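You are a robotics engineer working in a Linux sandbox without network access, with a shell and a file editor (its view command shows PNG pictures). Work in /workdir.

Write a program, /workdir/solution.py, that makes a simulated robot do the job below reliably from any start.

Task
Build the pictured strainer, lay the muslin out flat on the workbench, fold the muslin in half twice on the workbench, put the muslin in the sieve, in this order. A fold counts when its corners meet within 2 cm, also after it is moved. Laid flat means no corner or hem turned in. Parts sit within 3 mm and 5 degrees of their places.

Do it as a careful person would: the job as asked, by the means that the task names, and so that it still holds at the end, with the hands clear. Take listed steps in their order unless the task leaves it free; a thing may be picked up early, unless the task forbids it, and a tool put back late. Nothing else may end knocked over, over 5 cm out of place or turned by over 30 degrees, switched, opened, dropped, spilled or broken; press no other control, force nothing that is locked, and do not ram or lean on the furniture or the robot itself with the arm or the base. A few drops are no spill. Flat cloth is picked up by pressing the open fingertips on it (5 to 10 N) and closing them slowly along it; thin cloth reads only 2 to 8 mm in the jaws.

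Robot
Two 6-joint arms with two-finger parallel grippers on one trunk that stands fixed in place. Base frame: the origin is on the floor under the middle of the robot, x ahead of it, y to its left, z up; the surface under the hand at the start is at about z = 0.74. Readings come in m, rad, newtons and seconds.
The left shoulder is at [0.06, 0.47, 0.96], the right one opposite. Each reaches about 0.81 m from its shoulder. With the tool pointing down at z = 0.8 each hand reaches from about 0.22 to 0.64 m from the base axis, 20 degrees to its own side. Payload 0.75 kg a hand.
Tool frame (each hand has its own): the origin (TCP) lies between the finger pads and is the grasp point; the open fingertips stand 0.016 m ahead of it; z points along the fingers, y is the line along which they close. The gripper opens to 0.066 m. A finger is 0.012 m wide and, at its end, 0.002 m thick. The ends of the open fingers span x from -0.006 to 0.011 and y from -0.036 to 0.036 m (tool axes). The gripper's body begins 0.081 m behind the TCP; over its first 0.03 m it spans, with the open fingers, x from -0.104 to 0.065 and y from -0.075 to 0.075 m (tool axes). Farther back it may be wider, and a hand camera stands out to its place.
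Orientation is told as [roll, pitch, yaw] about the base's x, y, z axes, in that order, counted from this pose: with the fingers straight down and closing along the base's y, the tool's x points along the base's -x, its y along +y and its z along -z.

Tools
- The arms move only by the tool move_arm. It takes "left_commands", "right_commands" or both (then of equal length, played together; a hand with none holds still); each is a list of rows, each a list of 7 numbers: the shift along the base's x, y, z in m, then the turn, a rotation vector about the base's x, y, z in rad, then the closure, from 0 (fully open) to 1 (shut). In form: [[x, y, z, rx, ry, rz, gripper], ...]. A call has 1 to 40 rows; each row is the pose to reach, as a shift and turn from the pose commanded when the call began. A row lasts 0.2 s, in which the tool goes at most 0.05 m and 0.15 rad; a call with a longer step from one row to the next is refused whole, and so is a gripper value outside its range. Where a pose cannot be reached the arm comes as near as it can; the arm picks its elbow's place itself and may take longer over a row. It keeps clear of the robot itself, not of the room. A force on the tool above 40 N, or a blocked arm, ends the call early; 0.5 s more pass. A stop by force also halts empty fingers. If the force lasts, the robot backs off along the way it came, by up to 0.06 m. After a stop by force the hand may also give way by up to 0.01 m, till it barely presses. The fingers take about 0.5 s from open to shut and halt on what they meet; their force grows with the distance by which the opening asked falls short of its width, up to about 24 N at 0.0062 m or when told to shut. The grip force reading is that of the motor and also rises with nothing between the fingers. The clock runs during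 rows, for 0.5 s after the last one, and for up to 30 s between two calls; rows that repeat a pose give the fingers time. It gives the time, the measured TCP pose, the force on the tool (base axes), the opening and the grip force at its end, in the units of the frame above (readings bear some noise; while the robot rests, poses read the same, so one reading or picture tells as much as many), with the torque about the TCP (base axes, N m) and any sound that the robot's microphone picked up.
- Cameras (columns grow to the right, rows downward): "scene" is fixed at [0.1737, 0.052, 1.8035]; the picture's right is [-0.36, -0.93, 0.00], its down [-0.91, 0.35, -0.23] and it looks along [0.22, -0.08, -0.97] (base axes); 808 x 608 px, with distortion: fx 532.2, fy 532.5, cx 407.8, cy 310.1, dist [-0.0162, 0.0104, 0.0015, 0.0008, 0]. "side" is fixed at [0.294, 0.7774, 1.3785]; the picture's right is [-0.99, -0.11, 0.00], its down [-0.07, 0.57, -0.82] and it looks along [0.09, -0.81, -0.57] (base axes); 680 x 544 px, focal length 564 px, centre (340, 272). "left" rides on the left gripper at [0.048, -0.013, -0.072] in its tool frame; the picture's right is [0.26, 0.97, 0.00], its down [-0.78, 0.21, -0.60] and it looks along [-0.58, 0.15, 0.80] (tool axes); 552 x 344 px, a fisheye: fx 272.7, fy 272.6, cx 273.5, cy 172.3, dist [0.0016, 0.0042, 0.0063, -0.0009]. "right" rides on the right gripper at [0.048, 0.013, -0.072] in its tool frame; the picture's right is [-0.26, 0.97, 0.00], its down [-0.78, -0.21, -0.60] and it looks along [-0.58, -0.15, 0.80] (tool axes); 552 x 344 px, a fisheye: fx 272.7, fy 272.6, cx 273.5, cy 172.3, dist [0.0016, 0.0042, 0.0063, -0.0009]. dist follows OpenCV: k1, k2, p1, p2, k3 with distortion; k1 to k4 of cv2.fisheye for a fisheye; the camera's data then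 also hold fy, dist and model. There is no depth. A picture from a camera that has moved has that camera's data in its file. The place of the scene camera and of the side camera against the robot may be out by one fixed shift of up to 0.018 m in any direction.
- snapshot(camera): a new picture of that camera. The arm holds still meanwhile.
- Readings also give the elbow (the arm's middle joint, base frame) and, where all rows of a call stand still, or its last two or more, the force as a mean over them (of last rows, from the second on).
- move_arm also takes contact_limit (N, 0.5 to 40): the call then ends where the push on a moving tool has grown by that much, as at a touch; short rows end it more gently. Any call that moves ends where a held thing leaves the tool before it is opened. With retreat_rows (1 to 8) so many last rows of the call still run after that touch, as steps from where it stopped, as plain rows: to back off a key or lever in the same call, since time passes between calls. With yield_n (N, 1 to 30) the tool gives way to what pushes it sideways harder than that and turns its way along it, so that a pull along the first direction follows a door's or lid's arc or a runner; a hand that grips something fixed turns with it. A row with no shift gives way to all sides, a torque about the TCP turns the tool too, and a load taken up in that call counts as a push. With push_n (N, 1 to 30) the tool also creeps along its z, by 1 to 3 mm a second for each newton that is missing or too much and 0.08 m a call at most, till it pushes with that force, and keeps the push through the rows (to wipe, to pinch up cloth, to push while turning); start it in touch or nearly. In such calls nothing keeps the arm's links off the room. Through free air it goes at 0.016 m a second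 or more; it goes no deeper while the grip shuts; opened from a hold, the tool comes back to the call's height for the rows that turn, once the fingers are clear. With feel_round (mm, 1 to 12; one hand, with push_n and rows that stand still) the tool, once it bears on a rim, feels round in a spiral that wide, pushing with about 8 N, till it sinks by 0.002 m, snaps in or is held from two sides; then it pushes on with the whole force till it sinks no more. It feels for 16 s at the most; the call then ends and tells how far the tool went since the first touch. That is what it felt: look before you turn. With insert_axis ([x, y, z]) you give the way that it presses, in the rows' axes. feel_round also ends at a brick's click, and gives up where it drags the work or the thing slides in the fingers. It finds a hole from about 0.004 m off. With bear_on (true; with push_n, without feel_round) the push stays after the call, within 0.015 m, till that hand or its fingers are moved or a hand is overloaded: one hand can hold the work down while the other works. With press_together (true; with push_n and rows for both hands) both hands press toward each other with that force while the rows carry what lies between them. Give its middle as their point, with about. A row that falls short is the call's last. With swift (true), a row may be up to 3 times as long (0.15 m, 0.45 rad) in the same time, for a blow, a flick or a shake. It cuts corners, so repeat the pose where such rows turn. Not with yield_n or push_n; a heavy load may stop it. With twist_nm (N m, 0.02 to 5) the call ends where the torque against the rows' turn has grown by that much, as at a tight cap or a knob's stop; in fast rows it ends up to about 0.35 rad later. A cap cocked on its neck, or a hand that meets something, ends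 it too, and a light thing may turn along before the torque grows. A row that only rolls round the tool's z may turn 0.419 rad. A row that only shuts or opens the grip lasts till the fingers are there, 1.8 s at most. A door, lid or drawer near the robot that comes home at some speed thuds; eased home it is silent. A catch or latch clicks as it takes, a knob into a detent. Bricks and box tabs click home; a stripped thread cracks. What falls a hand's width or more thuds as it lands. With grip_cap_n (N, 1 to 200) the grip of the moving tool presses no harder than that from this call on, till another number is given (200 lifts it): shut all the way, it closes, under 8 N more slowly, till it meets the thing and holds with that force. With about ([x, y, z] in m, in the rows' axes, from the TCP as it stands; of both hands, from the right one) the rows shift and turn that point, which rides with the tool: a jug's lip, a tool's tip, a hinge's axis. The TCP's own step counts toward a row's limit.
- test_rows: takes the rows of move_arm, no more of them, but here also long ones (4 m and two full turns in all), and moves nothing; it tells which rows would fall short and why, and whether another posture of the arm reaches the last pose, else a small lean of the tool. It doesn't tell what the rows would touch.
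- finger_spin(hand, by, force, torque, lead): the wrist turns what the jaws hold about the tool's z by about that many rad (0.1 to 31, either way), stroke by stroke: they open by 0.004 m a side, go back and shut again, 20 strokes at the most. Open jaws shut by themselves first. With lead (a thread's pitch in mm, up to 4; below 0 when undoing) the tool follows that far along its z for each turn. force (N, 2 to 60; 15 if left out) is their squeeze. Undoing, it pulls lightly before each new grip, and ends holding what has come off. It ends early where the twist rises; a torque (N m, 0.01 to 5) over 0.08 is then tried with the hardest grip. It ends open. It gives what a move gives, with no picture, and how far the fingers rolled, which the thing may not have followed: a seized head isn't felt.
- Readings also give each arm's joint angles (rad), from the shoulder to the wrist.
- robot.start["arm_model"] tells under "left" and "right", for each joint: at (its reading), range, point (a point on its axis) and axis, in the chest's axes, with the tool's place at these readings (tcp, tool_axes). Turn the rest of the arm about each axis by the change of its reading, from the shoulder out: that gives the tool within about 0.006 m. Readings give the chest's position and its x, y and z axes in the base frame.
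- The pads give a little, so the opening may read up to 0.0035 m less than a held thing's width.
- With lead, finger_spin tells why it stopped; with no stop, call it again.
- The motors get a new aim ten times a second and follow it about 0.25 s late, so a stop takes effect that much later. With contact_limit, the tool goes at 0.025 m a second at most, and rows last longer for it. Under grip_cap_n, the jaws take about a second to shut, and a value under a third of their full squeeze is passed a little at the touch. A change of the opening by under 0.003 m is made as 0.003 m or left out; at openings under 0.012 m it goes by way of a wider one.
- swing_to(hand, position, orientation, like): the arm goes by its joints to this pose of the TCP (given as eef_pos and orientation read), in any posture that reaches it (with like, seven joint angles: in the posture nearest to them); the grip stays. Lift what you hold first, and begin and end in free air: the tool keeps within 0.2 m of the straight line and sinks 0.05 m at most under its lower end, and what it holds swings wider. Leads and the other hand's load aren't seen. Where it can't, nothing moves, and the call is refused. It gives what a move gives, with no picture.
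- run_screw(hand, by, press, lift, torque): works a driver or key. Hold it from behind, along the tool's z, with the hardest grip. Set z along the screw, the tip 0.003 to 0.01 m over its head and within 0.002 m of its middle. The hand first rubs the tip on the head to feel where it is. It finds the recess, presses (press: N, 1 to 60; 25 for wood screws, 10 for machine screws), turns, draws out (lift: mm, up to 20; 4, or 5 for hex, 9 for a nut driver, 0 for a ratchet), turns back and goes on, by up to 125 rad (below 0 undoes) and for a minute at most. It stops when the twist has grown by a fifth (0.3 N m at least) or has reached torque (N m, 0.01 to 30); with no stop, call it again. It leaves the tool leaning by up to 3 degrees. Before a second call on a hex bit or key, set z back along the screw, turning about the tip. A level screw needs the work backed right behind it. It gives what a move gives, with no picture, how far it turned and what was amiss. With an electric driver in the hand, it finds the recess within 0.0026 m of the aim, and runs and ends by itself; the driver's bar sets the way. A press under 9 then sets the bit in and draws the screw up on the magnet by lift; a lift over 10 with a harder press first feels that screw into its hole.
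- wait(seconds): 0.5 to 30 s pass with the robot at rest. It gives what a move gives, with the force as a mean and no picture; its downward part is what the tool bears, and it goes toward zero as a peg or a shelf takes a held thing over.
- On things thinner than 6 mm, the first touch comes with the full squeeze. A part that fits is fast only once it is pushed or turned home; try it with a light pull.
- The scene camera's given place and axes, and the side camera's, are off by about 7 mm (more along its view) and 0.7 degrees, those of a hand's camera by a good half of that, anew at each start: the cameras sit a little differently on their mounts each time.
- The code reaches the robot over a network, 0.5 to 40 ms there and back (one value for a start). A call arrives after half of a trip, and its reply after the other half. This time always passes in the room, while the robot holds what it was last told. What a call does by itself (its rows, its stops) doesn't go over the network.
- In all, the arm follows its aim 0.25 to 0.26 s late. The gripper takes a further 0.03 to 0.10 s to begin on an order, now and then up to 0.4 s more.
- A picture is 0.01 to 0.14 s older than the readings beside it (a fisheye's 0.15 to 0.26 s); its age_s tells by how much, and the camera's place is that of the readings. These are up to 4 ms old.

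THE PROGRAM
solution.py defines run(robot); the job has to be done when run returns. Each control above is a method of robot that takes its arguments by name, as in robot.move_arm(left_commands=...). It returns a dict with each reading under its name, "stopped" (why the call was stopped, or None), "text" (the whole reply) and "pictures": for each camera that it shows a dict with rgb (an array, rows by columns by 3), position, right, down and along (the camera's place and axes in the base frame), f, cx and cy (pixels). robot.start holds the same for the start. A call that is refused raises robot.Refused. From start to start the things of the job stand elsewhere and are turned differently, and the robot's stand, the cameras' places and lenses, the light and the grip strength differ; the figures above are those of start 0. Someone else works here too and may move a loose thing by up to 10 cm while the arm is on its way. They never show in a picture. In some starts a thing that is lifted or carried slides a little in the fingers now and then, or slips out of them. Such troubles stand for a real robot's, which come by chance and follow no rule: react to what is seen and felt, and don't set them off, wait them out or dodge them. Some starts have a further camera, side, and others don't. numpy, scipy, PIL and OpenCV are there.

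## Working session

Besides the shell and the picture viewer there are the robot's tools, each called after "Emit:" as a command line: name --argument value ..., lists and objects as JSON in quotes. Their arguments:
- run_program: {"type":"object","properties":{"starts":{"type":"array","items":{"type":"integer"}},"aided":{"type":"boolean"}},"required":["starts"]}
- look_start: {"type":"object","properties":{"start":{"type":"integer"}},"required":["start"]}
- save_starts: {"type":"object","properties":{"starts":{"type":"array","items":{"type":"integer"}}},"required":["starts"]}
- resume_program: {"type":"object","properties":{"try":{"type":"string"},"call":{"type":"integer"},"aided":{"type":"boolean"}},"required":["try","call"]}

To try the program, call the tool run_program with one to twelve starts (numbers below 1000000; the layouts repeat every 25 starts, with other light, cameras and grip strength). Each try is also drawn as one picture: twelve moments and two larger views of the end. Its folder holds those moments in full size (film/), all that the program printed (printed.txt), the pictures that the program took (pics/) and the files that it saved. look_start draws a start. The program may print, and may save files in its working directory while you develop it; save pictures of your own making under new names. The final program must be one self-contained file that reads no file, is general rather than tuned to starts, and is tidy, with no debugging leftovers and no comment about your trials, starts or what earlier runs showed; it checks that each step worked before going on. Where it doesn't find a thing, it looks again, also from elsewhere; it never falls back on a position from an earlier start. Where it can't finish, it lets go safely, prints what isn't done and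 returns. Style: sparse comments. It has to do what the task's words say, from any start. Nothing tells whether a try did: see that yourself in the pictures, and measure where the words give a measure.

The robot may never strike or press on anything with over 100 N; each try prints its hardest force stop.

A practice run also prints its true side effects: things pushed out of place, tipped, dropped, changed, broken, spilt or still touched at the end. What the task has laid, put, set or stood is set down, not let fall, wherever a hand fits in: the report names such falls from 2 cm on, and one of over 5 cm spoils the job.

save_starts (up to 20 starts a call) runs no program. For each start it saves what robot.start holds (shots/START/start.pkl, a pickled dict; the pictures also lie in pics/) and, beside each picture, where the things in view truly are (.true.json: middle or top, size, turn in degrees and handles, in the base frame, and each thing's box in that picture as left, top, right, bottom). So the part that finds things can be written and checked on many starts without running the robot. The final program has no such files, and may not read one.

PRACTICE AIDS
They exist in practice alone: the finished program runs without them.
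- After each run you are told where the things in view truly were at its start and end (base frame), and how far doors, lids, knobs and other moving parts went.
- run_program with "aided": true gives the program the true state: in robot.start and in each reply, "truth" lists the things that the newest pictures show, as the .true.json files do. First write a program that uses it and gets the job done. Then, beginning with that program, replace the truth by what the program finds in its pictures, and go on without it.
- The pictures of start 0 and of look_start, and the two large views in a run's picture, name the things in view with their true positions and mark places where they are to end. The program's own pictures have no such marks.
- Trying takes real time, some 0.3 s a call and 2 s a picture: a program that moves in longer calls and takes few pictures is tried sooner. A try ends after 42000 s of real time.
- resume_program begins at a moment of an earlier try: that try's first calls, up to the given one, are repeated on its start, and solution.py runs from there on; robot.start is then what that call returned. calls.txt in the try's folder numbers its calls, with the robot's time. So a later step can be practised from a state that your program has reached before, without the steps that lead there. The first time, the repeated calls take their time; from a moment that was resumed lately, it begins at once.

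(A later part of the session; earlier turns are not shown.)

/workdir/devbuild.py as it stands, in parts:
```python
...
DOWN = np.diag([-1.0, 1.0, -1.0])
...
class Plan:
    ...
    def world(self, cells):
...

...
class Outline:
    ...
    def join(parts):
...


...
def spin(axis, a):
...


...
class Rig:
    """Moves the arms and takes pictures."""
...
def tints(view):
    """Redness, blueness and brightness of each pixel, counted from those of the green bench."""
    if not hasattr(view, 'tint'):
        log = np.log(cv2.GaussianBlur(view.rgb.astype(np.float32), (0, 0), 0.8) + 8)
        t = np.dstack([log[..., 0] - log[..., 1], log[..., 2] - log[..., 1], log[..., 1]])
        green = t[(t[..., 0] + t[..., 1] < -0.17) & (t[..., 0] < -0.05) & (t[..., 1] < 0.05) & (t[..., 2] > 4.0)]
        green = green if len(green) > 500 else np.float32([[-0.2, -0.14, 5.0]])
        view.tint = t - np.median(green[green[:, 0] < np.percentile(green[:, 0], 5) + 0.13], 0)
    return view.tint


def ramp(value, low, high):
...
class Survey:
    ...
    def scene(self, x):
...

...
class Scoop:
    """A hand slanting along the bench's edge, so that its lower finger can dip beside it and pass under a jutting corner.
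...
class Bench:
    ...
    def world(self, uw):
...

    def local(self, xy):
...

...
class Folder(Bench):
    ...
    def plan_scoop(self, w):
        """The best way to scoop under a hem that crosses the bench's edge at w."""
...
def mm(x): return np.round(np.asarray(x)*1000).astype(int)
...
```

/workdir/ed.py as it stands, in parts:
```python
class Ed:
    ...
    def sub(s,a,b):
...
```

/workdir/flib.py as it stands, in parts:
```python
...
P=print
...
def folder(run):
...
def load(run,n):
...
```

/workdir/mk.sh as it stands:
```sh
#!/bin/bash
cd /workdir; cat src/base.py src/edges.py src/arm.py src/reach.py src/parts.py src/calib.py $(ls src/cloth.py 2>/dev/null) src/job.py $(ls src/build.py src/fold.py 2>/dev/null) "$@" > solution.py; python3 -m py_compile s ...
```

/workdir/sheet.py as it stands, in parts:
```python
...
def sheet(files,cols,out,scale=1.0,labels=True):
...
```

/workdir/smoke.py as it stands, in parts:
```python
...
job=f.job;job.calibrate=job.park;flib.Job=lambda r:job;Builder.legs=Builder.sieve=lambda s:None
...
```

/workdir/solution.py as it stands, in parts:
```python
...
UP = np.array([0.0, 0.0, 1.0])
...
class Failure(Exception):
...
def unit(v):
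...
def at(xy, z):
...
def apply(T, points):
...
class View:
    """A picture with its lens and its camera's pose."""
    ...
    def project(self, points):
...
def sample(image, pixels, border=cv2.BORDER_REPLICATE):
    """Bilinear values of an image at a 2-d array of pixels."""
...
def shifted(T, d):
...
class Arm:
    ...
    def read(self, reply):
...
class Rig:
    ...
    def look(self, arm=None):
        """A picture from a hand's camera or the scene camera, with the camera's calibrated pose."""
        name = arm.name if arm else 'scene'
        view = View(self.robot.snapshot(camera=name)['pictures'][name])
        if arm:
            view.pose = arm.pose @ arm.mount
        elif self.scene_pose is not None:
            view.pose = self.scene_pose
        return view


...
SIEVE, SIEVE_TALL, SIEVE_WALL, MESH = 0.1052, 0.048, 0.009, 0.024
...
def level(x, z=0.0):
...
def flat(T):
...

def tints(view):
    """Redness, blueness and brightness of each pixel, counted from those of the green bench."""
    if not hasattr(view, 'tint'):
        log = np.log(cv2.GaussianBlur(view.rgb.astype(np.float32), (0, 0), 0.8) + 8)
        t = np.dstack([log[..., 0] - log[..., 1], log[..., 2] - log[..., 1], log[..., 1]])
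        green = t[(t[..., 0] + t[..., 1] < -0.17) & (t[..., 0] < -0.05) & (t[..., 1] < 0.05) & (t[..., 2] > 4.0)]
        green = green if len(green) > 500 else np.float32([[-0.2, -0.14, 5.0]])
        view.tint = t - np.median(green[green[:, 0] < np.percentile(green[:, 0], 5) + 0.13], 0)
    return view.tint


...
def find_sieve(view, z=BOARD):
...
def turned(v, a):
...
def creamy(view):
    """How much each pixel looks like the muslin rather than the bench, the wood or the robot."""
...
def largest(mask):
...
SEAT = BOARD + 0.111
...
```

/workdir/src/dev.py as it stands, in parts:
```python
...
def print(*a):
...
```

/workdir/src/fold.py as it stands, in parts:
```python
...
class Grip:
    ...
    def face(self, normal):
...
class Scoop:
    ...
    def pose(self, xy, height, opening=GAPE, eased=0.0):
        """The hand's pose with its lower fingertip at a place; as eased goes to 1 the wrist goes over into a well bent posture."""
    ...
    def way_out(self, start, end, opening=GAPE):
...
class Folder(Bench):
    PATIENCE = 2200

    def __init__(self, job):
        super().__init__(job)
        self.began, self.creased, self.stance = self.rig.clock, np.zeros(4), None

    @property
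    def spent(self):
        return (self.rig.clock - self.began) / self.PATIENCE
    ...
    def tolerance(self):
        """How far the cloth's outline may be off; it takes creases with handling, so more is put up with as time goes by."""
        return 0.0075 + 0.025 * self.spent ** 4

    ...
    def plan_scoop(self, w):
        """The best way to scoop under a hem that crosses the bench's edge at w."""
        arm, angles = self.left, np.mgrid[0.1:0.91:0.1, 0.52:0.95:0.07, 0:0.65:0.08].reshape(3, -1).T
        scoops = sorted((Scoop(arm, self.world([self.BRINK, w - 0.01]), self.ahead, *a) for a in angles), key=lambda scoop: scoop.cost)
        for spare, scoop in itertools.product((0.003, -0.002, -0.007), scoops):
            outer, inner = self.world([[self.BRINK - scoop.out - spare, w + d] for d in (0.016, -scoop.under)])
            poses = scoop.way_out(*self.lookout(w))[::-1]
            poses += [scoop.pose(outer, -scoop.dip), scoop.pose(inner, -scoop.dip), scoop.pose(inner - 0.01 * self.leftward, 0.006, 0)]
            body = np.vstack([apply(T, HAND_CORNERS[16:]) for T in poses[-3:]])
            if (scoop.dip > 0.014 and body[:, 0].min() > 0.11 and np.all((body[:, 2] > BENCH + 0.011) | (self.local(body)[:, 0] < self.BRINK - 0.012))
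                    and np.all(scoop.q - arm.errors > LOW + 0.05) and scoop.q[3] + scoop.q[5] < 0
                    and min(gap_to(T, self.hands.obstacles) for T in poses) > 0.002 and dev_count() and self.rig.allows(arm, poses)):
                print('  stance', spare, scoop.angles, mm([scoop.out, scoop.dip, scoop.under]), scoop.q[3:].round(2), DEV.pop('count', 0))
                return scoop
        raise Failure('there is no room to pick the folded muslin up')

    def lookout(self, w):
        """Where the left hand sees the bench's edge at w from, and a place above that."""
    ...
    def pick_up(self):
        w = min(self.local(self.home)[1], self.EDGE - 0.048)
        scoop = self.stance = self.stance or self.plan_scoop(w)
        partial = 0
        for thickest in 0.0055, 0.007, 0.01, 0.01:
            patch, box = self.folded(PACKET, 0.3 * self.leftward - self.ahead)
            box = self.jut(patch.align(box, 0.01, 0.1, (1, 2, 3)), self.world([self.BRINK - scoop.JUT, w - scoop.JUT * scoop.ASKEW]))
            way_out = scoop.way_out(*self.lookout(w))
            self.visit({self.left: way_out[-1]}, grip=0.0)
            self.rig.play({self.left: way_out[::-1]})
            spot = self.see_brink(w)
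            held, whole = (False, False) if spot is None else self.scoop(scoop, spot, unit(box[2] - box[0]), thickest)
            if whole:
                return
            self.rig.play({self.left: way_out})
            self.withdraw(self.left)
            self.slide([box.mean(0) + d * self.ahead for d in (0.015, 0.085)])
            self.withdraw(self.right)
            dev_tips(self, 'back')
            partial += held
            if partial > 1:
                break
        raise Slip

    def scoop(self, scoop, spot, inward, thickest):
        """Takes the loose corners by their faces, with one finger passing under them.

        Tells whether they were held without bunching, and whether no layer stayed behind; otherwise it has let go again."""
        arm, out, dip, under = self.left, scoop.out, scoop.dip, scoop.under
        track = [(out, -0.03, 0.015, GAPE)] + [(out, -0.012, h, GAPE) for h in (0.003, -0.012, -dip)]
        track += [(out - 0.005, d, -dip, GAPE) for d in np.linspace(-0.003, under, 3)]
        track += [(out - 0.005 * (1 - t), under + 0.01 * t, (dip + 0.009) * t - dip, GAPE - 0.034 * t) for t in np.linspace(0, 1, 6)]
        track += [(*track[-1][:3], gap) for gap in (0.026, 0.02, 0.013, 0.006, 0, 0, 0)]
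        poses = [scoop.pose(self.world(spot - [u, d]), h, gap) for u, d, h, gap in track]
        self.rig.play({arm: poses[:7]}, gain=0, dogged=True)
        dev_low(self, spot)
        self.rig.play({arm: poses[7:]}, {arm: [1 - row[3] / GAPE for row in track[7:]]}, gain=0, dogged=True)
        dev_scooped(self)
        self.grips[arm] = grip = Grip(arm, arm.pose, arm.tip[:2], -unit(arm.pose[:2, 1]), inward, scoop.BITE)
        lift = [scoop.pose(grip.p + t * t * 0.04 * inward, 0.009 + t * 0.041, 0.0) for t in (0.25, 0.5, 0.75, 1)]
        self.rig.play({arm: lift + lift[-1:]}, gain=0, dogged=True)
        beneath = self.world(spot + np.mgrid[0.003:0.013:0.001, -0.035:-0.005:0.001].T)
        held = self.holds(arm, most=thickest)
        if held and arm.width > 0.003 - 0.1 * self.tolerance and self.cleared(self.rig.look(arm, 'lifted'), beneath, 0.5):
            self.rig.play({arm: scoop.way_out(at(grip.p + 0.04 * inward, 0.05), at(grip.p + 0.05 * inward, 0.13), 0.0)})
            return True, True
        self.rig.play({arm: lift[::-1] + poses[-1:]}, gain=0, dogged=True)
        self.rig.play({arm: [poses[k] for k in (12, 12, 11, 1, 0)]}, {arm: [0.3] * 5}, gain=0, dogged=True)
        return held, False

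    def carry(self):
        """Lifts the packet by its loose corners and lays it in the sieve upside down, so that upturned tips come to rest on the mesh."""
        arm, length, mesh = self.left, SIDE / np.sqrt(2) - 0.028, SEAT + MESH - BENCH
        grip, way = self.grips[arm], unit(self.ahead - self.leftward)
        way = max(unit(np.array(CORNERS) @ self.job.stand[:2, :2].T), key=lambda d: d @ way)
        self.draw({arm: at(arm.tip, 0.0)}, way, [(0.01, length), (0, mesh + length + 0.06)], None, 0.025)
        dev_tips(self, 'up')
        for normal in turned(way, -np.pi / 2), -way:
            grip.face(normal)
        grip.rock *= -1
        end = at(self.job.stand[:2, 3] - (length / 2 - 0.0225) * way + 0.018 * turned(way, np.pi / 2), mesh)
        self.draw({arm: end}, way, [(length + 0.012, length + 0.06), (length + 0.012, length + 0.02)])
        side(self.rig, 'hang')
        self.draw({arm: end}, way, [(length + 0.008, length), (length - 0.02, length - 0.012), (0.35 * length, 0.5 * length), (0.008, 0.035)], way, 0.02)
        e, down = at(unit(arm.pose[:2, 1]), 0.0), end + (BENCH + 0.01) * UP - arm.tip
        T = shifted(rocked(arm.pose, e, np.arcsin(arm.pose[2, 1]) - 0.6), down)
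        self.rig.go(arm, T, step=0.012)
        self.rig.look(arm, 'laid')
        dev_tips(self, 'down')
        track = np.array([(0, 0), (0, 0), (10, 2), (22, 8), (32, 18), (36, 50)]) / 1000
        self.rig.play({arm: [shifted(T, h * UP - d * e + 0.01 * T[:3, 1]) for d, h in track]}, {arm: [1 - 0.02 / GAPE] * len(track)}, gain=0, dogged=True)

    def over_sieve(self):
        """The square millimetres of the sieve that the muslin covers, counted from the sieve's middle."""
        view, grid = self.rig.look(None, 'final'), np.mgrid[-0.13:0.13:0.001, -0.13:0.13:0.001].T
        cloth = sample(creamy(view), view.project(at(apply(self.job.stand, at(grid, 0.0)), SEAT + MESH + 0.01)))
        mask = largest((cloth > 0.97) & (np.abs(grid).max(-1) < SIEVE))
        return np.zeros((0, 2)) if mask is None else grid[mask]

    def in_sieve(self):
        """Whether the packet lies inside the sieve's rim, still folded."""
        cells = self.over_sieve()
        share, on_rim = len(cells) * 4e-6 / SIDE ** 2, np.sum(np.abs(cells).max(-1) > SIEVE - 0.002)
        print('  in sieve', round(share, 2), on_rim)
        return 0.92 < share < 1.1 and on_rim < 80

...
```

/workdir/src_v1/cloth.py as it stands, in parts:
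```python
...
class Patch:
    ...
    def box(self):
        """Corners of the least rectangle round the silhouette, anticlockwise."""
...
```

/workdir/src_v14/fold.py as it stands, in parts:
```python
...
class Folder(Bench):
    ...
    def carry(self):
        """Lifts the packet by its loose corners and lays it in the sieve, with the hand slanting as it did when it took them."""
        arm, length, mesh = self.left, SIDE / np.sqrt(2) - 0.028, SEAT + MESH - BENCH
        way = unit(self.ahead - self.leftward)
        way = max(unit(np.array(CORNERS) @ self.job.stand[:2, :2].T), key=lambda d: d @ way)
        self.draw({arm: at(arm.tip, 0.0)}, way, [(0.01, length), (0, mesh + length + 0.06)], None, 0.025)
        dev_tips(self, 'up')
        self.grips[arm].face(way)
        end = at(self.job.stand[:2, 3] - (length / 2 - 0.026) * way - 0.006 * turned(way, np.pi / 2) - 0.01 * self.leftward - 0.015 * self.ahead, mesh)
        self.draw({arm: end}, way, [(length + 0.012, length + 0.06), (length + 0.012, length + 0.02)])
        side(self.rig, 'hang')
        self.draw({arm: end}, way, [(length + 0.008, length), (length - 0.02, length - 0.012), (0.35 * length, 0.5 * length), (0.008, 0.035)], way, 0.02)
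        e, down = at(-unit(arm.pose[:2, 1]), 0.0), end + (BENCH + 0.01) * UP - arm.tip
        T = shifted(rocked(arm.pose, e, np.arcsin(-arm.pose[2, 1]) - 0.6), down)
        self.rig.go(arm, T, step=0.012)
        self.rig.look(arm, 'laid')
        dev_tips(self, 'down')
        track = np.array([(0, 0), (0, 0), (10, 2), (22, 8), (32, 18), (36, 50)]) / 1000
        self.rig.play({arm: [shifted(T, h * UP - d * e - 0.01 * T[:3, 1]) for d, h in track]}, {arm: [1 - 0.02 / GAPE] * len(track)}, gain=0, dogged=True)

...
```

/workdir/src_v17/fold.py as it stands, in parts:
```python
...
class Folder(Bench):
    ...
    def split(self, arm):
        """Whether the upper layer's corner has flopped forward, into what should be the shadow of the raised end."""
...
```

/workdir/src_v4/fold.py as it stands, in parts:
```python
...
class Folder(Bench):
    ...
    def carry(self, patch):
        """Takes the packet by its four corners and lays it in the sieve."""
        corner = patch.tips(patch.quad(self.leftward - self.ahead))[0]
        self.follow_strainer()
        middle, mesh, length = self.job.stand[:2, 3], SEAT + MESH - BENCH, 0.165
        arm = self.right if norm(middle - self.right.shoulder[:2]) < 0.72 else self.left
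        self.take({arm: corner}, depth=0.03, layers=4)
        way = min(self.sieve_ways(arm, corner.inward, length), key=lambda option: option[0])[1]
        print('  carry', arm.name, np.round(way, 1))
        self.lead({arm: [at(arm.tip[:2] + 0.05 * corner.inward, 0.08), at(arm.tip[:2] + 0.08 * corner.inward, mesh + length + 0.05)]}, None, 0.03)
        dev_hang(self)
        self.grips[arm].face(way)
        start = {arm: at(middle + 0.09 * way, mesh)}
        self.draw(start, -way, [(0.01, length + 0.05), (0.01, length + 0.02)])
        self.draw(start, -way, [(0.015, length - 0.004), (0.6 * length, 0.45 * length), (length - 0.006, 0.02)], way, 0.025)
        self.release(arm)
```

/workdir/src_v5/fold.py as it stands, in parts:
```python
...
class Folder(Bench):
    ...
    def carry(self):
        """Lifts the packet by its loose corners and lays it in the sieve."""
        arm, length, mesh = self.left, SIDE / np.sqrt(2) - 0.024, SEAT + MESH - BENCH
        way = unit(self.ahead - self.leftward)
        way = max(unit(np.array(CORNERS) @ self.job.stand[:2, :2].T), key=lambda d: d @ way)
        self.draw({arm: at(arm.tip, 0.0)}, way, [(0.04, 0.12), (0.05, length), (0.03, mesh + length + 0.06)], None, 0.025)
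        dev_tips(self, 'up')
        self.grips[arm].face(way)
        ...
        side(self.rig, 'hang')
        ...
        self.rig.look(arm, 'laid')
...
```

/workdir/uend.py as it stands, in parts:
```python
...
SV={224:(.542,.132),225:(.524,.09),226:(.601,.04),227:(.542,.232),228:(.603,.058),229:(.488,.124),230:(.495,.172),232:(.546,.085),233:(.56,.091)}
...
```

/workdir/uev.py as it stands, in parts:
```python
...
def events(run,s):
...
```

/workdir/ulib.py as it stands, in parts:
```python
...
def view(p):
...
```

View /workdir/v/a.png

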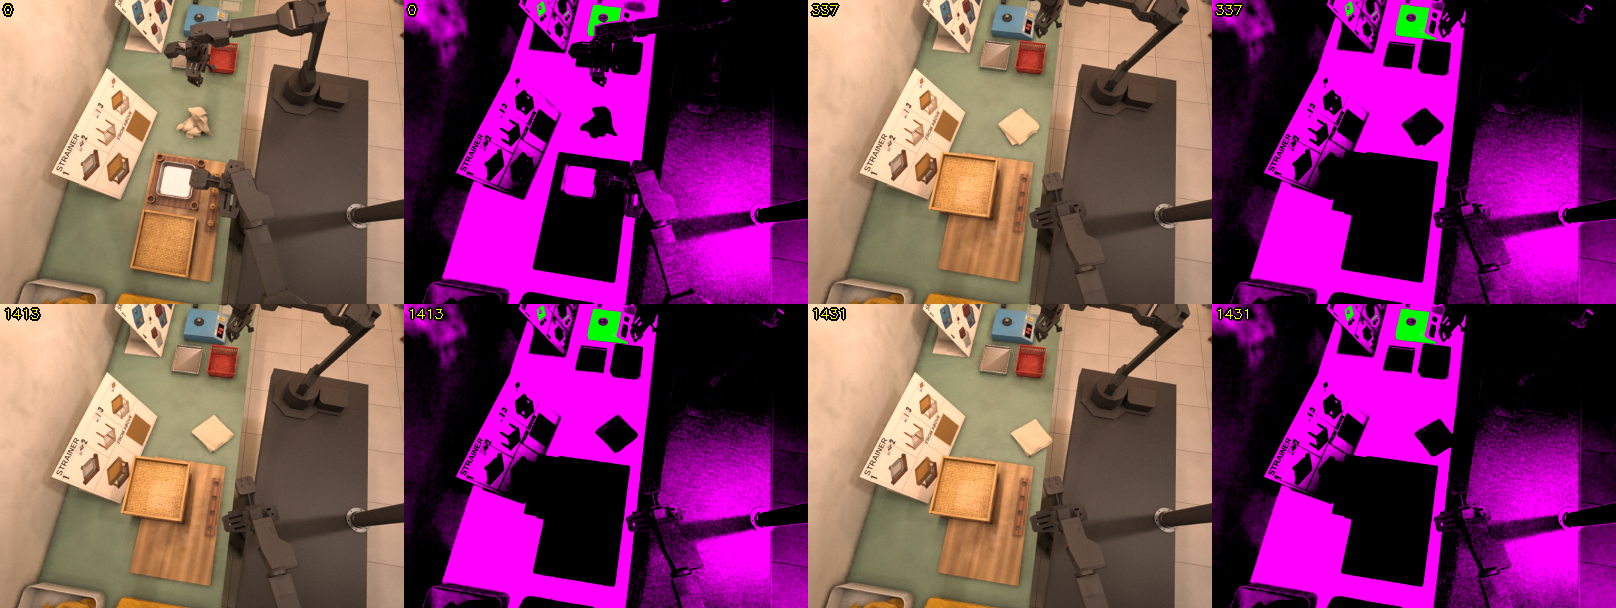

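```bash
cd /workdir; cat > t143.py <<'E'
import glob,numpy as np,cv2
def T(p):
    log=np.log(cv2.GaussianBlur(cv2.imread(p)[...,::-1].astype('f'),(0,0),.8)+8)[::2,::2]
    return np.dstack([log[...,0]-log[...,1],log[...,2]-log[...,1],log[...,1]])
def old(t):
    g=t[(t[...,0]+t[...,1]<-.17)&(t[...,0]<-.05)&(t[...,1]<.05)&(t[...,2]>4)]
    g=g if len(g)>125 else np.float32([[-.2,-.14,5]]);return np.median(g[g[:,0]<np.percentile(g[:,0],5)+.13],0),len(g)
def new(t):
    a,b,l=t.transpose(2,0,1)
    g=t[(a+b<np.where(a<-.05,-.17,-.26))&(a<.06)&(b<.05)&(b-a<.4)&(l>4)]
    g=g if len(g)>125 else np.float32([[-.2,-.14,5]]);return np.median(g[g[:,0]<np.percentile(g[:,0],8)+.13],0),len(g)
np.set_printoptions(precision=2,suppress=True)
t=T('runs/090_start231/pics/1413_scene.png')
for n,(x,y) in dict(bench=(170,110),bench2=(80,250),cloth=(213,131),bal=(195,25),sieve=(155,185)).items(): print(n,np.median(t[y-3:y+3,x-3:x+3].reshape(-1,3),0))
F=sorted(glob.glob('shots/*/pics/*scene.png'))+sorted(glob.glob('runs/090_*/pics/000_scene.png'))+[p for d in glob.glob('runs/090_*') for p in sorted(glob.glob(d+'/pics/[2-9]??_*.png'))[::14]]
R=[]
for p in F:
    t=T(p);(a,n),(b,m)=old(t),new(t);R.append(b)
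    if np.abs(a-b)[:2].max()>.012: print(p,a,n,b,m)
R=np.array(R);print(len(F),R.min(0),R.max(0),np.percentile(R[:,0]+R[:,1],[0,5,50,95,100]),np.percentile(R[:,1]-R[:,0],[0,5,50,95,100]))
E
timeout 100 python3 t143.py | tail -40
```

```text
bench [ 0.04 -0.26  5.14]
bench2 [ 0.01 -0.29  4.92]
cloth [ 0.19 -0.29  5.38]
bal [-0.25  0.08  5.06]
sieve [ 0.28 -0.45  5.28]
runs/090_start231/pics/000_scene.png [-0.2  -0.14  5.  ] 1 [ 0.02 -0.29  4.89] 7705
runs/090_start231/pics/253_scene.png [-0.2  -0.14  5.  ] 1 [ 0.02 -0.29  4.89] 7543
runs/090_start231/pics/394_scene.png [-0.2  -0.14  5.  ] 1 [ 0.02 -0.29  4.89] 7439
runs/090_start231/pics/458_scene.png [-0.2  -0.14  5.  ] 1 [ 0.02 -0.29  4.89] 7477
runs/090_start231/pics/519_scene.png [-0.2  -0.14  5.  ] 1 [ 0.02 -0.29  4.89] 7510
runs/090_start231/pics/845_scene.png [-0.2  -0.14  5.  ] 1 [ 0.02 -0.29  4.89] 7813
runs/090_start231/pics/870_scene.png [-0.2  -0.14  5.  ] 1 [ 0.02 -0.29  4.89] 7617
runs/090_start231/pics/987_scene.png [-0.2  -0.14  5.  ] 1 [ 0.02 -0.29  4.89] 7451
166 [-0.25 -0.29  4.7 ] [ 0.02 -0.08  5.23] [-0.37 -0.36 -0.32 -0.28 -0.27] [-0.31 -0.12  0.01  0.13  0.17]
```

```bash
cd /workdir; cat > t144.py <<'E'
from flib import *
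os.chdir('/tmp')
have={}
for p in sorted(glob.glob('/workdir/runs/0[78]*/built.pkl')): have[int(p.split('start')[1].split('/')[0])%25]=p.split('/')[-2]
P(sorted(have))
for s,n,yaw in ((234,539,85),(230,506,89),(229,527,93),(224,1305,89),(226,435,85),(233,600,87),(231,1448,94),(232,371,92)):
    J=json.load(open(f'/workdir/runs/090_start{s}/pics/{n:03d}_left.json'));C=np.array([J['right'],J['down'],J['along']]).T
    R=spin(2,-np.radians(yaw-90))@C@np.array([[.26,.97,0],[-.78,.21,-.6],[-.58,.15,.8]])
    a=Rotation.from_matrix(R@DOWN.T).as_euler('ZYX');a=(a[0],-a[2],a[1])
    f=globals().get('f') or folder(have[10]);sc=Scoop(f.left,f.world([f.BRINK,-.18]),f.ahead,*a);P(s,np.round(a,2),mm([sc.out,sc.dip,sc.under]))
f=folder(have[10]);w=min(f.local(f.home)[1],f.EDGE-.048);P(w,f.world([f.BRINK,w]))
seen=[]
def allows(self,arm,poses):
    L=sys._getframe(1).f_locals;s=L['scoop']
    if L['spare']==.003: seen.append((*s.angles,*mm([s.out,s.dip])))
    return False
Rig.allows=allows
try: f.plan_scoop(w)
except Failure: P(len(seen));P(' | '.join('%.1f %.2f %.2f %d %d'%x for x in seen[:70]))
E
timeout 60 python3 t144.py; for l in 10 21 9 5; do for d in runs/07[7-9]_* runs/083_*; do s=${d##*start}; [ $((s%25)) = $l ] && grep -H stance $d/log.txt; done; done 2>/dev/null
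```

```text
[0, 1, 2, 3, 4, 5, 6, 7, 8, 9, 10, 11, 12, 13, 14, 15, 16, 17, 18, 19, 20, 21, 22, 23]
234 [0.22 0.63 0.17] [18 17 23]
230 [0.48 0.52 0.12] [13 17 20]
229 [ 0.46  0.85 -0.01] [ 9 26 34]
224 [0.46 0.53 0.16] [14 18 21]
226 [ 0.57  0.83 -0.05] [ 7 27 34]
233 [0.54 0.62 0.07] [11 23 25]
231 [0.45 0.72 0.08] [14 28 33]
232 [0.47 0.68 0.01] [11 27 29]
-0.182 [ 0.2501 -0.0858]
69
0.4 0.80 0.08 14 27 | 0.4 0.73 0.08 15 28 | 0.3 0.73 0.00 16 28 | 0.6 0.66 0.16 11 25 | 0.5 0.66 0.08 12 25 | 0.4 0.66 0.00 13 25 | 0.7 0.66 0.24 9 24 | 0.5 0.66 0.16 14 25 | 0.4 0.66 0.08 15 25 | 0.3 0.66 0.00 15 25 | 0.6 0.59 0.08 10 22 | 0.5 0.59 0.00 10 22 | 0.4 0.66 0.16 17 25 | 0.3 0.66 0.08 18 25 | 0.2 0.73 0.00 19 24 | 0.2 0.66 0.00 18 25 | 0.6 0.59 0.16 11 21 | 0.5 0.59 0.08 12 22 | 0.7 0.59 0.16 9 21 | 0.4 0.59 0.00 12 22 | 0.2 0.80 0.00 19 22 | 0.5 0.59 0.16 14 21 | 0.4 0.59 0.08 14 22 | 0.6 0.59 0.24 13 21 | 0.7 0.59 0.24 10 21 | 0.3 0.59 0.00 14 22 | 0.8 0.59 0.24 7 21 | 0.6 0.52 0.00 9 18 | 0.5 0.59 0.24 15 21 | 0.8 0.59 0.32 8 20 | 0.3 0.59 0.08 16 22 | 0.4 0.59 0.16 16 21 | 0.2 0.59 0.00 16 22 | 0.6 0.52 0.08 10 18 | 0.5 0.52 0.00 10 18 | 0.7 0.52 0.08 8 18 | 0.6 0.52 0.16 11 17 | 0.5 0.52 0.08 11 18 | 0.4 0.52 0.00 12 18 | 0.7 0.52 0.16 9 17 | 0.8 0.52 0.16 7 17 | 0.3 0.59 0.16 18 21 | 0.2 0.66 0.08 18 20 | 0.2 0.59 0.08 18 21 | 0.4 0.52 0.08 13 18 | 0.5 0.52 0.16 13 17 | 0.3 0.52 0.00 13 18 | 0.6 0.52 0.24 13 17 | 0.7 0.52 0.24 10 17 | 0.8 0.52 0.24 8 17 | 0.9 0.52 0.24 6 17 | 0.1 0.59 0.00 18 20 | 0.3 0.52 0.08 15 18 | 0.2 0.52 0.00 15 18 | 0.4 0.52 0.16 15 17 | 0.5 0.52 0.24 15 17 | 0.1 0.66 0.00 18 19 | 0.7 0.52 0.32 12 16 | 0.8 0.52 0.32 9 16 | 0.9 0.52 0.32 7 16 | 0.1 0.73 0.00 18 17 | 0.2 0.52 0.08 16 18 | 0.3 0.52 0.16 17 17 | 0.1 0.52 0.00 17 18 | 0.9 0.52 0.40 7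 15 | 0.2 0.59 0.16 19 17 | 0.1 0.52 0.08 19 18 | 0.1 0.59 0.08 18 16 | 0.1 0.66 0.08 18 15
runs/077_start60/log.txt:  stance -0.002 [0.4  0.52 0.24] [17 17 23] [-0.46  0.41 -1.32] 150
runs/083_start146/log.txt:  stance -0.007 [0.4  0.52 0.08] [13 18 22] [ 0.01  0.38 -1.75] 121
runs/077_start59/log.txt:  stance -0.002 [0.3  0.59 0.32] [23 20 27] [-0.55  0.65 -1.21] 117
runs/078_start109/log.txt:  stance -0.002 [0.1  0.52 0.  ] [17 18 22] [-0.17  0.78 -1.25] 113
```

```bash
cd /workdir; cat > e4.py <<'E'
from ed import *
import glob,re
with Ed('fold.py') as e:
    e.sub('lays it in the sieve upside down, so that upturned tips come to rest on the mesh."""','lays it in the sieve, with the hand slanting as it did when it took them."""')
    e.sub("grip, way = self.grips[arm], unit(self.ahead - self.leftward)\n","way = unit(self.ahead - self.leftward)\n")
    e.sub("""        for normal in turned(way, -np.pi / 2), -way:
            grip.face(normal)
        grip.rock *= -1
        end = at(self.job.stand[:2, 3] - (length / 2 - 0.0225) * way + 0.018 * turned(way, np.pi / 2), mesh)
""","""        self.grips[arm].face(way)
        end = at(self.job.stand[:2, 3] - (length / 2 - 0.026) * way - 0.006 * turned(way, np.pi / 2) - 0.01 * self.leftward - 0.015 * self.ahead, mesh)
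""")
    e.sub("e, down = at(unit(arm.pose[:2, 1]), 0.0)","e, down = at(-unit(arm.pose[:2, 1]), 0.0)")
    e.sub("np.arcsin(arm.pose[2, 1]) - 0.6","np.arcsin(-arm.pose[2, 1]) - 0.6")
    e.sub("h * UP - d * e + 0.01 * T[:3, 1]","h * UP - d * e - 0.01 * T[:3, 1]")
    e.sub("itertools.product((0.003, -0.002, -0.007), scoops)","itertools.product((0.003, -0.002, -0.007, -0.011, -0.016, -0.025), scoops)")
    e.sub("poses = scoop.way_out(*self.lookout(w))[::-1]\n","poses = [shifted(T, at(max(-0.007 - spare, 0) * self.ahead, 0.0)) for T in scoop.way_out(*self.lookout(w))[::-1]]\n")
    e.sub("unit(box[2] - box[0]), thickest)\n","unit(box[2] - box[0]), thickest, 0.003 * partial)\n")
    e.sub("if partial > 1:","if partial > 2:")
    e.sub("def scoop(self, scoop, spot, inward, thickest):","def scoop(self, scoop, spot, inward, thickest, wider):")
    e.sub("with one finger passing under them.\n","with one finger passing under them, on a way so much wider than planned.\n")
    e.sub("self.left, scoop.out, scoop.dip, scoop.under\n","self.left, scoop.out + wider, scoop.dip + min(wider, 0.004), scoop.under + wider\n")
    e.sub("(out - 0.005 * (1 - t), under + 0.01 * t,","(out - 0.005 * (1 - t) - wider * t, under + 0.01 * t,")
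    e.sub("PATIENCE = 2200","PATIENCE = 4000")
    e.sub("return 0.0075 + 0.025 * self.spent ** 4","return np.interp(self.spent, [0, 0.2, 0.4, 0.8, 1], [0.0075, 0.008, 0.013, 0.018, 0.032])")
    e.sub("""        cloth = sample(creamy(view), view.project(at(apply(self.job.stand, at(grid, 0.0)), SEAT + MESH + 0.01)))
        mask = largest((cloth > 0.97) & (np.abs(grid).max(-1) < SIEVE))
""","""        pixels, inside = view.project(at(apply(self.job.stand, at(grid, 0.0)), SEAT + MESH + 0.01)), np.abs(grid).max(-1) < SIEVE
        blueness = sample(np.ascontiguousarray(tints(view)[..., 1]), pixels)
        mask = largest((sample(creamy(view), pixels) > 0.7) & (blueness > np.percentile(blueness[inside], 30) + 0.11) & inside)
""")
f=[p for p in ('base','edges','parts','calib','cloth') if 'def tints' in open(f'src/{p}.py').read()][0]
with Ed(f+'.py') as e:
    e.sub("""        green = t[(t[..., 0] + t[..., 1] < -0.17) & (t[..., 0] < -0.05) & (t[..., 1] < 0.05) & (t[..., 2] > 4.0)]
""","""        red, blue, light = t.transpose(2, 0, 1)
        green = t[(red + blue < np.where(red < -0.05, -0.17, -0.22)) & (red < 0.08) & (blue < 0.05) & (light > 4.0)]
""")
E
python3 e4.py; python3 strip.py; cp solution.py final_v4.py; cat > t145.py <<'E'
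from uend import *
import final_v3 as A, final_v4 as B, types
def V(S,p):
    J=json.load(open(p[:-3]+'json'));J['rgb']=cv2.imread(p)[...,::-1].copy();return S.View(J)
SV.update({231:(.533,.049),234:(.511,-.004)});ims=[]
for s in SV:
    o,ev=events('090',s);sc=[i for i,x in enumerate(o) if x[1]=='scene']
    for i in [next(i for i in sc if o[i][0]>300)]+([i+1 for k,i in ev if k=='S'][-1:] or [sc[-1]]):
        out=[];T,seen=B.find_sieve(V(B,o[i][3]),B.SEAT)
        for S in A,B:
            v=V(S,o[i][3]);f=types.SimpleNamespace(rig=types.SimpleNamespace(look=lambda:v),job=types.SimpleNamespace(stand=S.level(S.flat(T),S.BOARD)))
            c=S.Folder.over_sieve(f);out+=[round(len(c)*4e-6/S.SIDE**2,2),int(np.sum(np.abs(c).max(-1)>S.SIEVE-.002))]
        print(s,o[i][0],round(seen,2),out)
o,T=seq('090',231)
for x in [y for y in o if y[1]=='scene' and y[0] in(0,253,337,1431)]:
    v=V(B,x[3]);ims+=[cv2.imread(x[3])[100:500,200:600],np.uint8(255*np.stack([B.creamy(v),B.green(v),B.creamy(v)],-1))[100:500,200:600]]
sheet(ims,4,'v/a.png',1,False)
for p in [p for d in glob.glob('runs/090_*') for p in sorted(glob.glob(d+'/pics/[2-9]??_*.png'))[::12] if '231' not in d]:
    d=(A.tints(V(A,p))-B.tints(V(B,p)))[0,0]
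    if np.abs(d[:2]).max()>.01: print(p,d)
E
timeout 110 python3 t145.py
```

```text
lines 2583 unused []
undefined []
long 0
224 317 0.95 [0.0, 0, 0.0, 0]
224 1318 0.97 [0.92, 0, 0.96, 0]
225 304 0.93 [0.0, 0, 0.0, 0]
225 446 0.34 [0.0, 0, 0.34, 883]
226 306 0.92 [0.0, 0, 0.0, 0]
226 1464 0.88 [0.64, 0, 0.66, 0]
227 302 0.85 [0.0, 0, 0.0, 0]
227 867 0.84 [0.99, 0, 1.02, 0]
228 303 0.85 [0.0, 0, 0.0, 0]
228 1502 0.82 [0.52, 39, 0.54, 45]
229 307 0.54 [0.0, 0, 0.0, 0]
229 540 0.62 [0.99, 0, 1.02, 0]
230 306 0.96 [0.0, 0, 0.0, 0]
230 900 0.98 [0.91, 0, 0.94, 0]
232 312 0.92 [0.0, 0, 0.0, 0]
232 684 0.92 [0.98, 0, 1.0, 0]
233 307 0.91 [0.0, 0, 0.0, 0]
233 1458 0.91 [0.63, 0, 0.66, 0]
231 306 0.79 [0.0, 0, 0.28, 0]
231 1581 0.79 [0.0, 0, 0.28, 0]
234 305 0.93 [0.0, 0, 0.0, 0]
234 1558 0.93 [0.0, 0, 0.0, 0]
```

View /workdir/v/a.png

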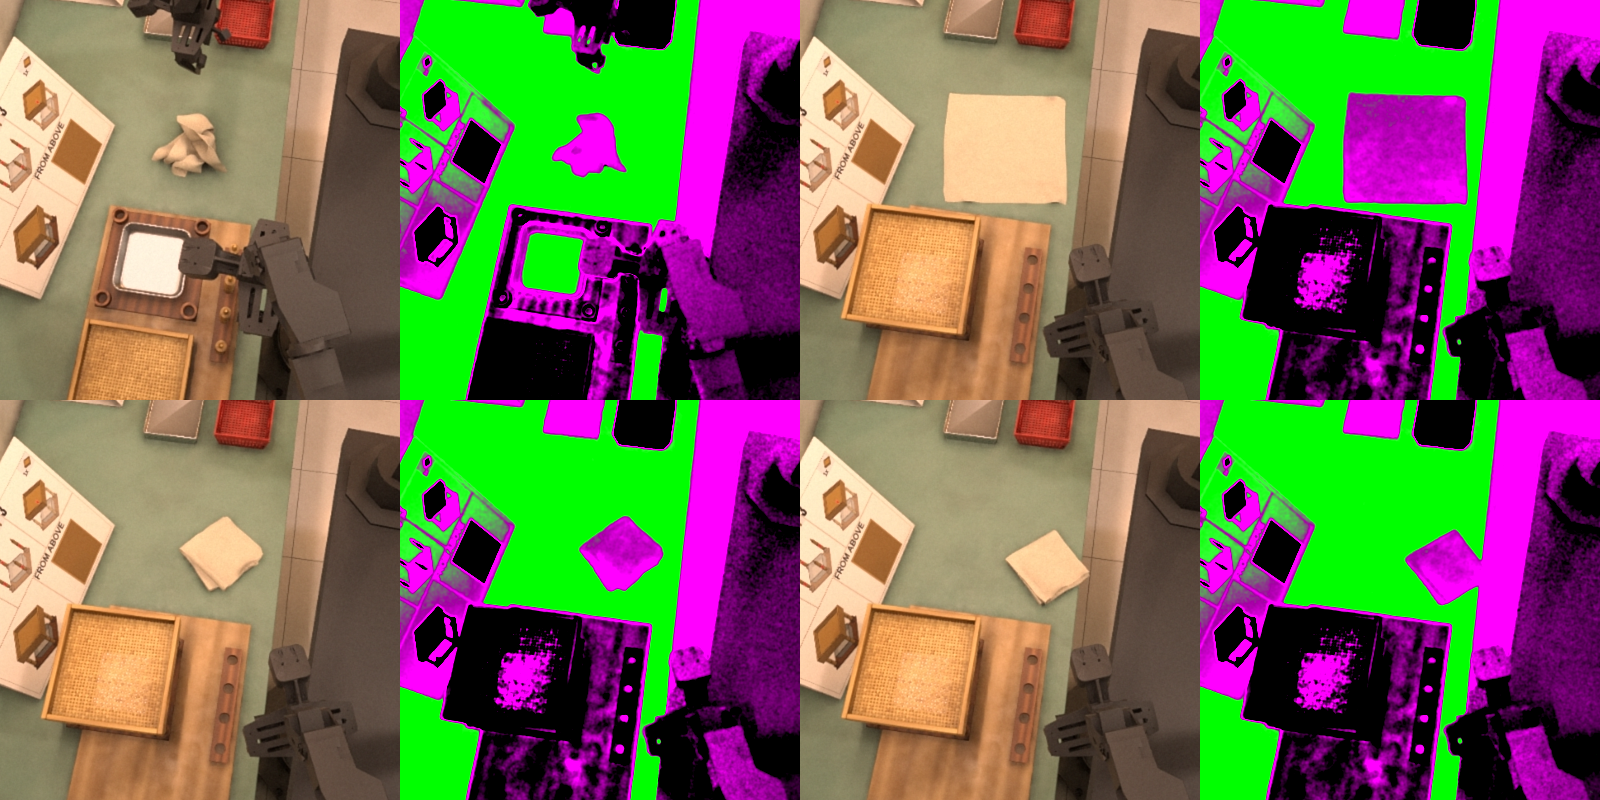

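```bash
cd /workdir; cat > e5.py <<'E'
from ed import *
with Ed('fold.py') as e:
    e.sub("""        pixels, inside = view.project(at(apply(self.job.stand, at(grid, 0.0)), SEAT + MESH + 0.01)), np.abs(grid).max(-1) < SIEVE
        blueness = sample(np.ascontiguousarray(tints(view)[..., 1]), pixels)
        mask = largest((sample(creamy(view), pixels) > 0.7) & (blueness > np.percentile(blueness[inside], 30) + 0.11) & inside)
""","""        pale = creamy(view) * (tints(view)[..., 1] > -0.11)
        cloth = sample(pale, view.project(at(apply(self.job.stand, at(grid, 0.0)), SEAT + MESH + 0.01)))
        mask = largest((cloth > 0.95) & (np.abs(grid).max(-1) < SIEVE))
""")
f=[p for p in ('base','edges','parts','calib','cloth') if 'def tints' in open(f'src/{p}.py').read()][0]
with Ed(f+'.py') as e:
    e.sub("""5) + 0.13], 0)
""","""5) + 0.13], 0)
        glaring = log[..., 0] > 5.5
        view.tint[glaring, 0] = np.maximum(view.tint[glaring, 0], 0.19)
""")
E
python3 e5.py; ./mk.sh src/dev.py src/main.py; cp solution.py devbuild.py; python3 strip.py; cp solution.py final_v4.py
sed -i '/^for p in \[p for d/,$d' t145.py; cat >> t145.py <<'E'
for p in [p for d in glob.glob('runs/090_*') for p in sorted(glob.glob(d+'/pics/[2-9]??_*.png'))[::12] if '231' not in d]:
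    d=np.mean((A.creamy(V(A,p))>.5)!=(B.creamy(V(B,p))>.5))
    if d>.002: print(p,d)
E
(timeout 100 python3 t145.py > /tmp/a.txt &
DO="f.right.grip=0;w=min(f.local(f.home)[1],f.EDGE-.048);sc=f.plan_scoop(w);wo=sc.way_out(*f.lookout(w));f.visit({f.left:wo[-1]},grip=0.0);f.rig.play({f.left:wo[::-1]});Folder.cleared=staticmethod(lambda *a:True);Folder.holds=staticmethod(lambda *a,**k:True);P(f.scoop(sc,np.array([f.BRINK,w]),f.ahead,.01,.003),f.tolerance);f.carry();f.withdraw();P(f.in_sieve());Folder.tolerance=1;f.pick_up()" timeout 100 python3 smoke.py 083_start127 2>&1 | tail -12 | cut -c1-400; wait); cat /tmp/a.txt; diff <(tar xzOf bak_src.tgz final_v1.py | sed -n '/def carry/,/def over_sieve/p') <(sed -n '/def carry/,/def over_sieve/p' solution.py) && echo carry same; diff final_v3.py final_v4.py | grep '^>'
```

```text
lines 2585 unused []
undefined []
long 0
(True, False) 0.007511375
True
stance low scooped UP DOWN in stance folded slide jutted slide jutted slide jutted slide jutted brink low scooped
224 317 0.95 [0.0, 0, 0.0, 0]
224 1318 0.97 [0.92, 0, 0.91, 0]
225 304 0.93 [0.0, 0, 0.0, 0]
225 446 0.34 [0.0, 0, 0.0, 3]
226 306 0.92 [0.0, 0, 0.0, 0]
226 1464 0.88 [0.64, 0, 0.63, 0]
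227 302 0.85 [0.0, 0, 0.0, 0]
227 867 0.84 [0.99, 0, 0.98, 0]
228 303 0.85 [0.0, 0, 0.0, 0]
228 1502 0.82 [0.52, 39, 0.51, 34]
229 307 0.54 [0.0, 0, 0.0, 0]
229 540 0.62 [0.99, 0, 0.97, 0]
230 306 0.96 [0.0, 0, 0.0, 0]
230 900 0.98 [0.91, 0, 0.9, 0]
232 312 0.92 [0.0, 0, 0.0, 0]
232 684 0.92 [0.98, 0, 0.97, 0]
233 307 0.91 [0.0, 0, 0.0, 0]
233 1458 0.91 [0.63, 0, 0.62, 0]
231 306 0.79 [0.0, 0, 0.0, 0]
231 1581 0.79 [0.0, 0, 0.0, 0]
234 305 0.93 [0.0, 0, 0.0, 0]
234 1558 0.93 [0.0, 0, 0.0, 0]
carry same
>         red, blue, light = t.transpose(2, 0, 1)
>         green = t[(red + blue < np.where(red < -0.05, -0.17, -0.22)) & (red < 0.08) & (blue < 0.05) & (light > 4.0)]
>         glaring = log[..., 0] > 5.5
>         view.tint[glaring, 0] = np.maximum(view.tint[glaring, 0], 0.19)
>     PATIENCE = 4000
>         return np.interp(self.spent, [0, 0.2, 0.4, 0.8, 1], [0.0075, 0.008, 0.013, 0.018, 0.032])
>         for spare, scoop in itertools.product((0.003, -0.002, -0.007, -0.011, -0.016, -0.025), scoops):
>             poses = [shifted(T, at(max(-0.007 - spare, 0) * self.ahead, 0.0)) for T in scoop.way_out(*self.lookout(w))[::-1]]
>             held, whole = (False, False) if spot is None else self.scoop(scoop, spot, unit(box[2] - box[0]), thickest, 0.003 * partial)
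>             if partial > 2:
>     def scoop(self, scoop, spot, inward, thickest, wider):
>         """Takes the loose corners by their faces, with one finger passing under them, on a way so much wider than planned.
>         arm, out, dip, under = self.left, scoop.out + wider, scoop.dip + min(wider, 0.004), scoop.under + wider
>         track += [(out - 0.005 * (1 - t) - wider * t, under + 0.01 * t, (dip + 0.009) * t - dip, GAPE - 0.034 * t) for t in np.linspace(0, 1, 6)]
>         """Lifts the packet by its loose corners and lays it in the sieve, with the hand slanting as it did when it took them."""
>         way = unit(self.ahead - self.leftward)
>         self.grips[arm].face(way)
>         end = at(self.job.stand[:2, 3] - (length / 2 - 0.026) * way - 0.006 * turned(way, np.pi / 2) - 0.01 * self.leftward - 0.015 * self.ahead, mesh)
>         e, down = at(-unit(arm.pose[:2, 1]), 0.0), end + (BENCH + 0.01) * UP - arm.tip
>         T = shifted(rocked(arm.pose, e, np.arcsin(-arm.pose[2, 1]) - 0.6), down)
>         self.rig.play({arm: [shifted(T, h * UP - d * e - 0.01 * T[:3, 1]) for d, h in track]}, {arm: [1 - 0.02 / GAPE] * len(track)}, gain=0, dogged=True)
>         pale = creamy(view) * (tints(view)[..., 1] > -0.11)
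>         cloth = sample(pale, view.project(at(apply(self.job.stand, at(grid, 0.0)), SEAT + MESH + 0.01)))
>         mask = largest((cloth > 0.95) & (np.abs(grid).max(-1) < SIEVE))
```

```bash
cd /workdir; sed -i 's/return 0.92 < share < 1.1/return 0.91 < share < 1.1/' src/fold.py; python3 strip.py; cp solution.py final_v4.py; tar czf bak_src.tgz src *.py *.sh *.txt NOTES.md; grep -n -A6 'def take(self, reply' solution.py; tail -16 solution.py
```

```text
lines 2585 unused []
undefined []
long 0
498:    def take(self, reply):
499-        self.clock = reply['clock']
500-        for arm in self.arms:
501-            arm.read(reply)
502-        return reply
503-
504-    def play(self, plans, grips=None, forces=None, gain=0.8, **options):


STEPS = ['building the strainer', 'laying the muslin out flat', 'folding it in half twice', 'putting it in the sieve']


def run(robot):
    job, worker = Job(robot), None
    try:
        for kind in Builder, Folder:
            worker = kind(job)
            worker.work()
    except Exception as trouble:
        print(f"Not done: {', '.join(STEPS[job.done:])} ({trouble}).")
        for step in ([worker.put_down] if worker else []) + [job.park]:
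                step()
```

```bash
cd /workdir; python3 - <<'E'
t=open('final_v4.py').read();a="        name = arm.name if arm else 'scene'\n";assert t.count(a)==1
open('solution.py','w').write(t.replace(a,"        if self.clock > 980:\n            raise Failure('out of time')\n"+a))
E
python3 -m py_compile solution.py && diff final_v4.py solution.py
```

```text
594a595,596
>         if self.clock > 980:
>             raise Failure('out of time')
```

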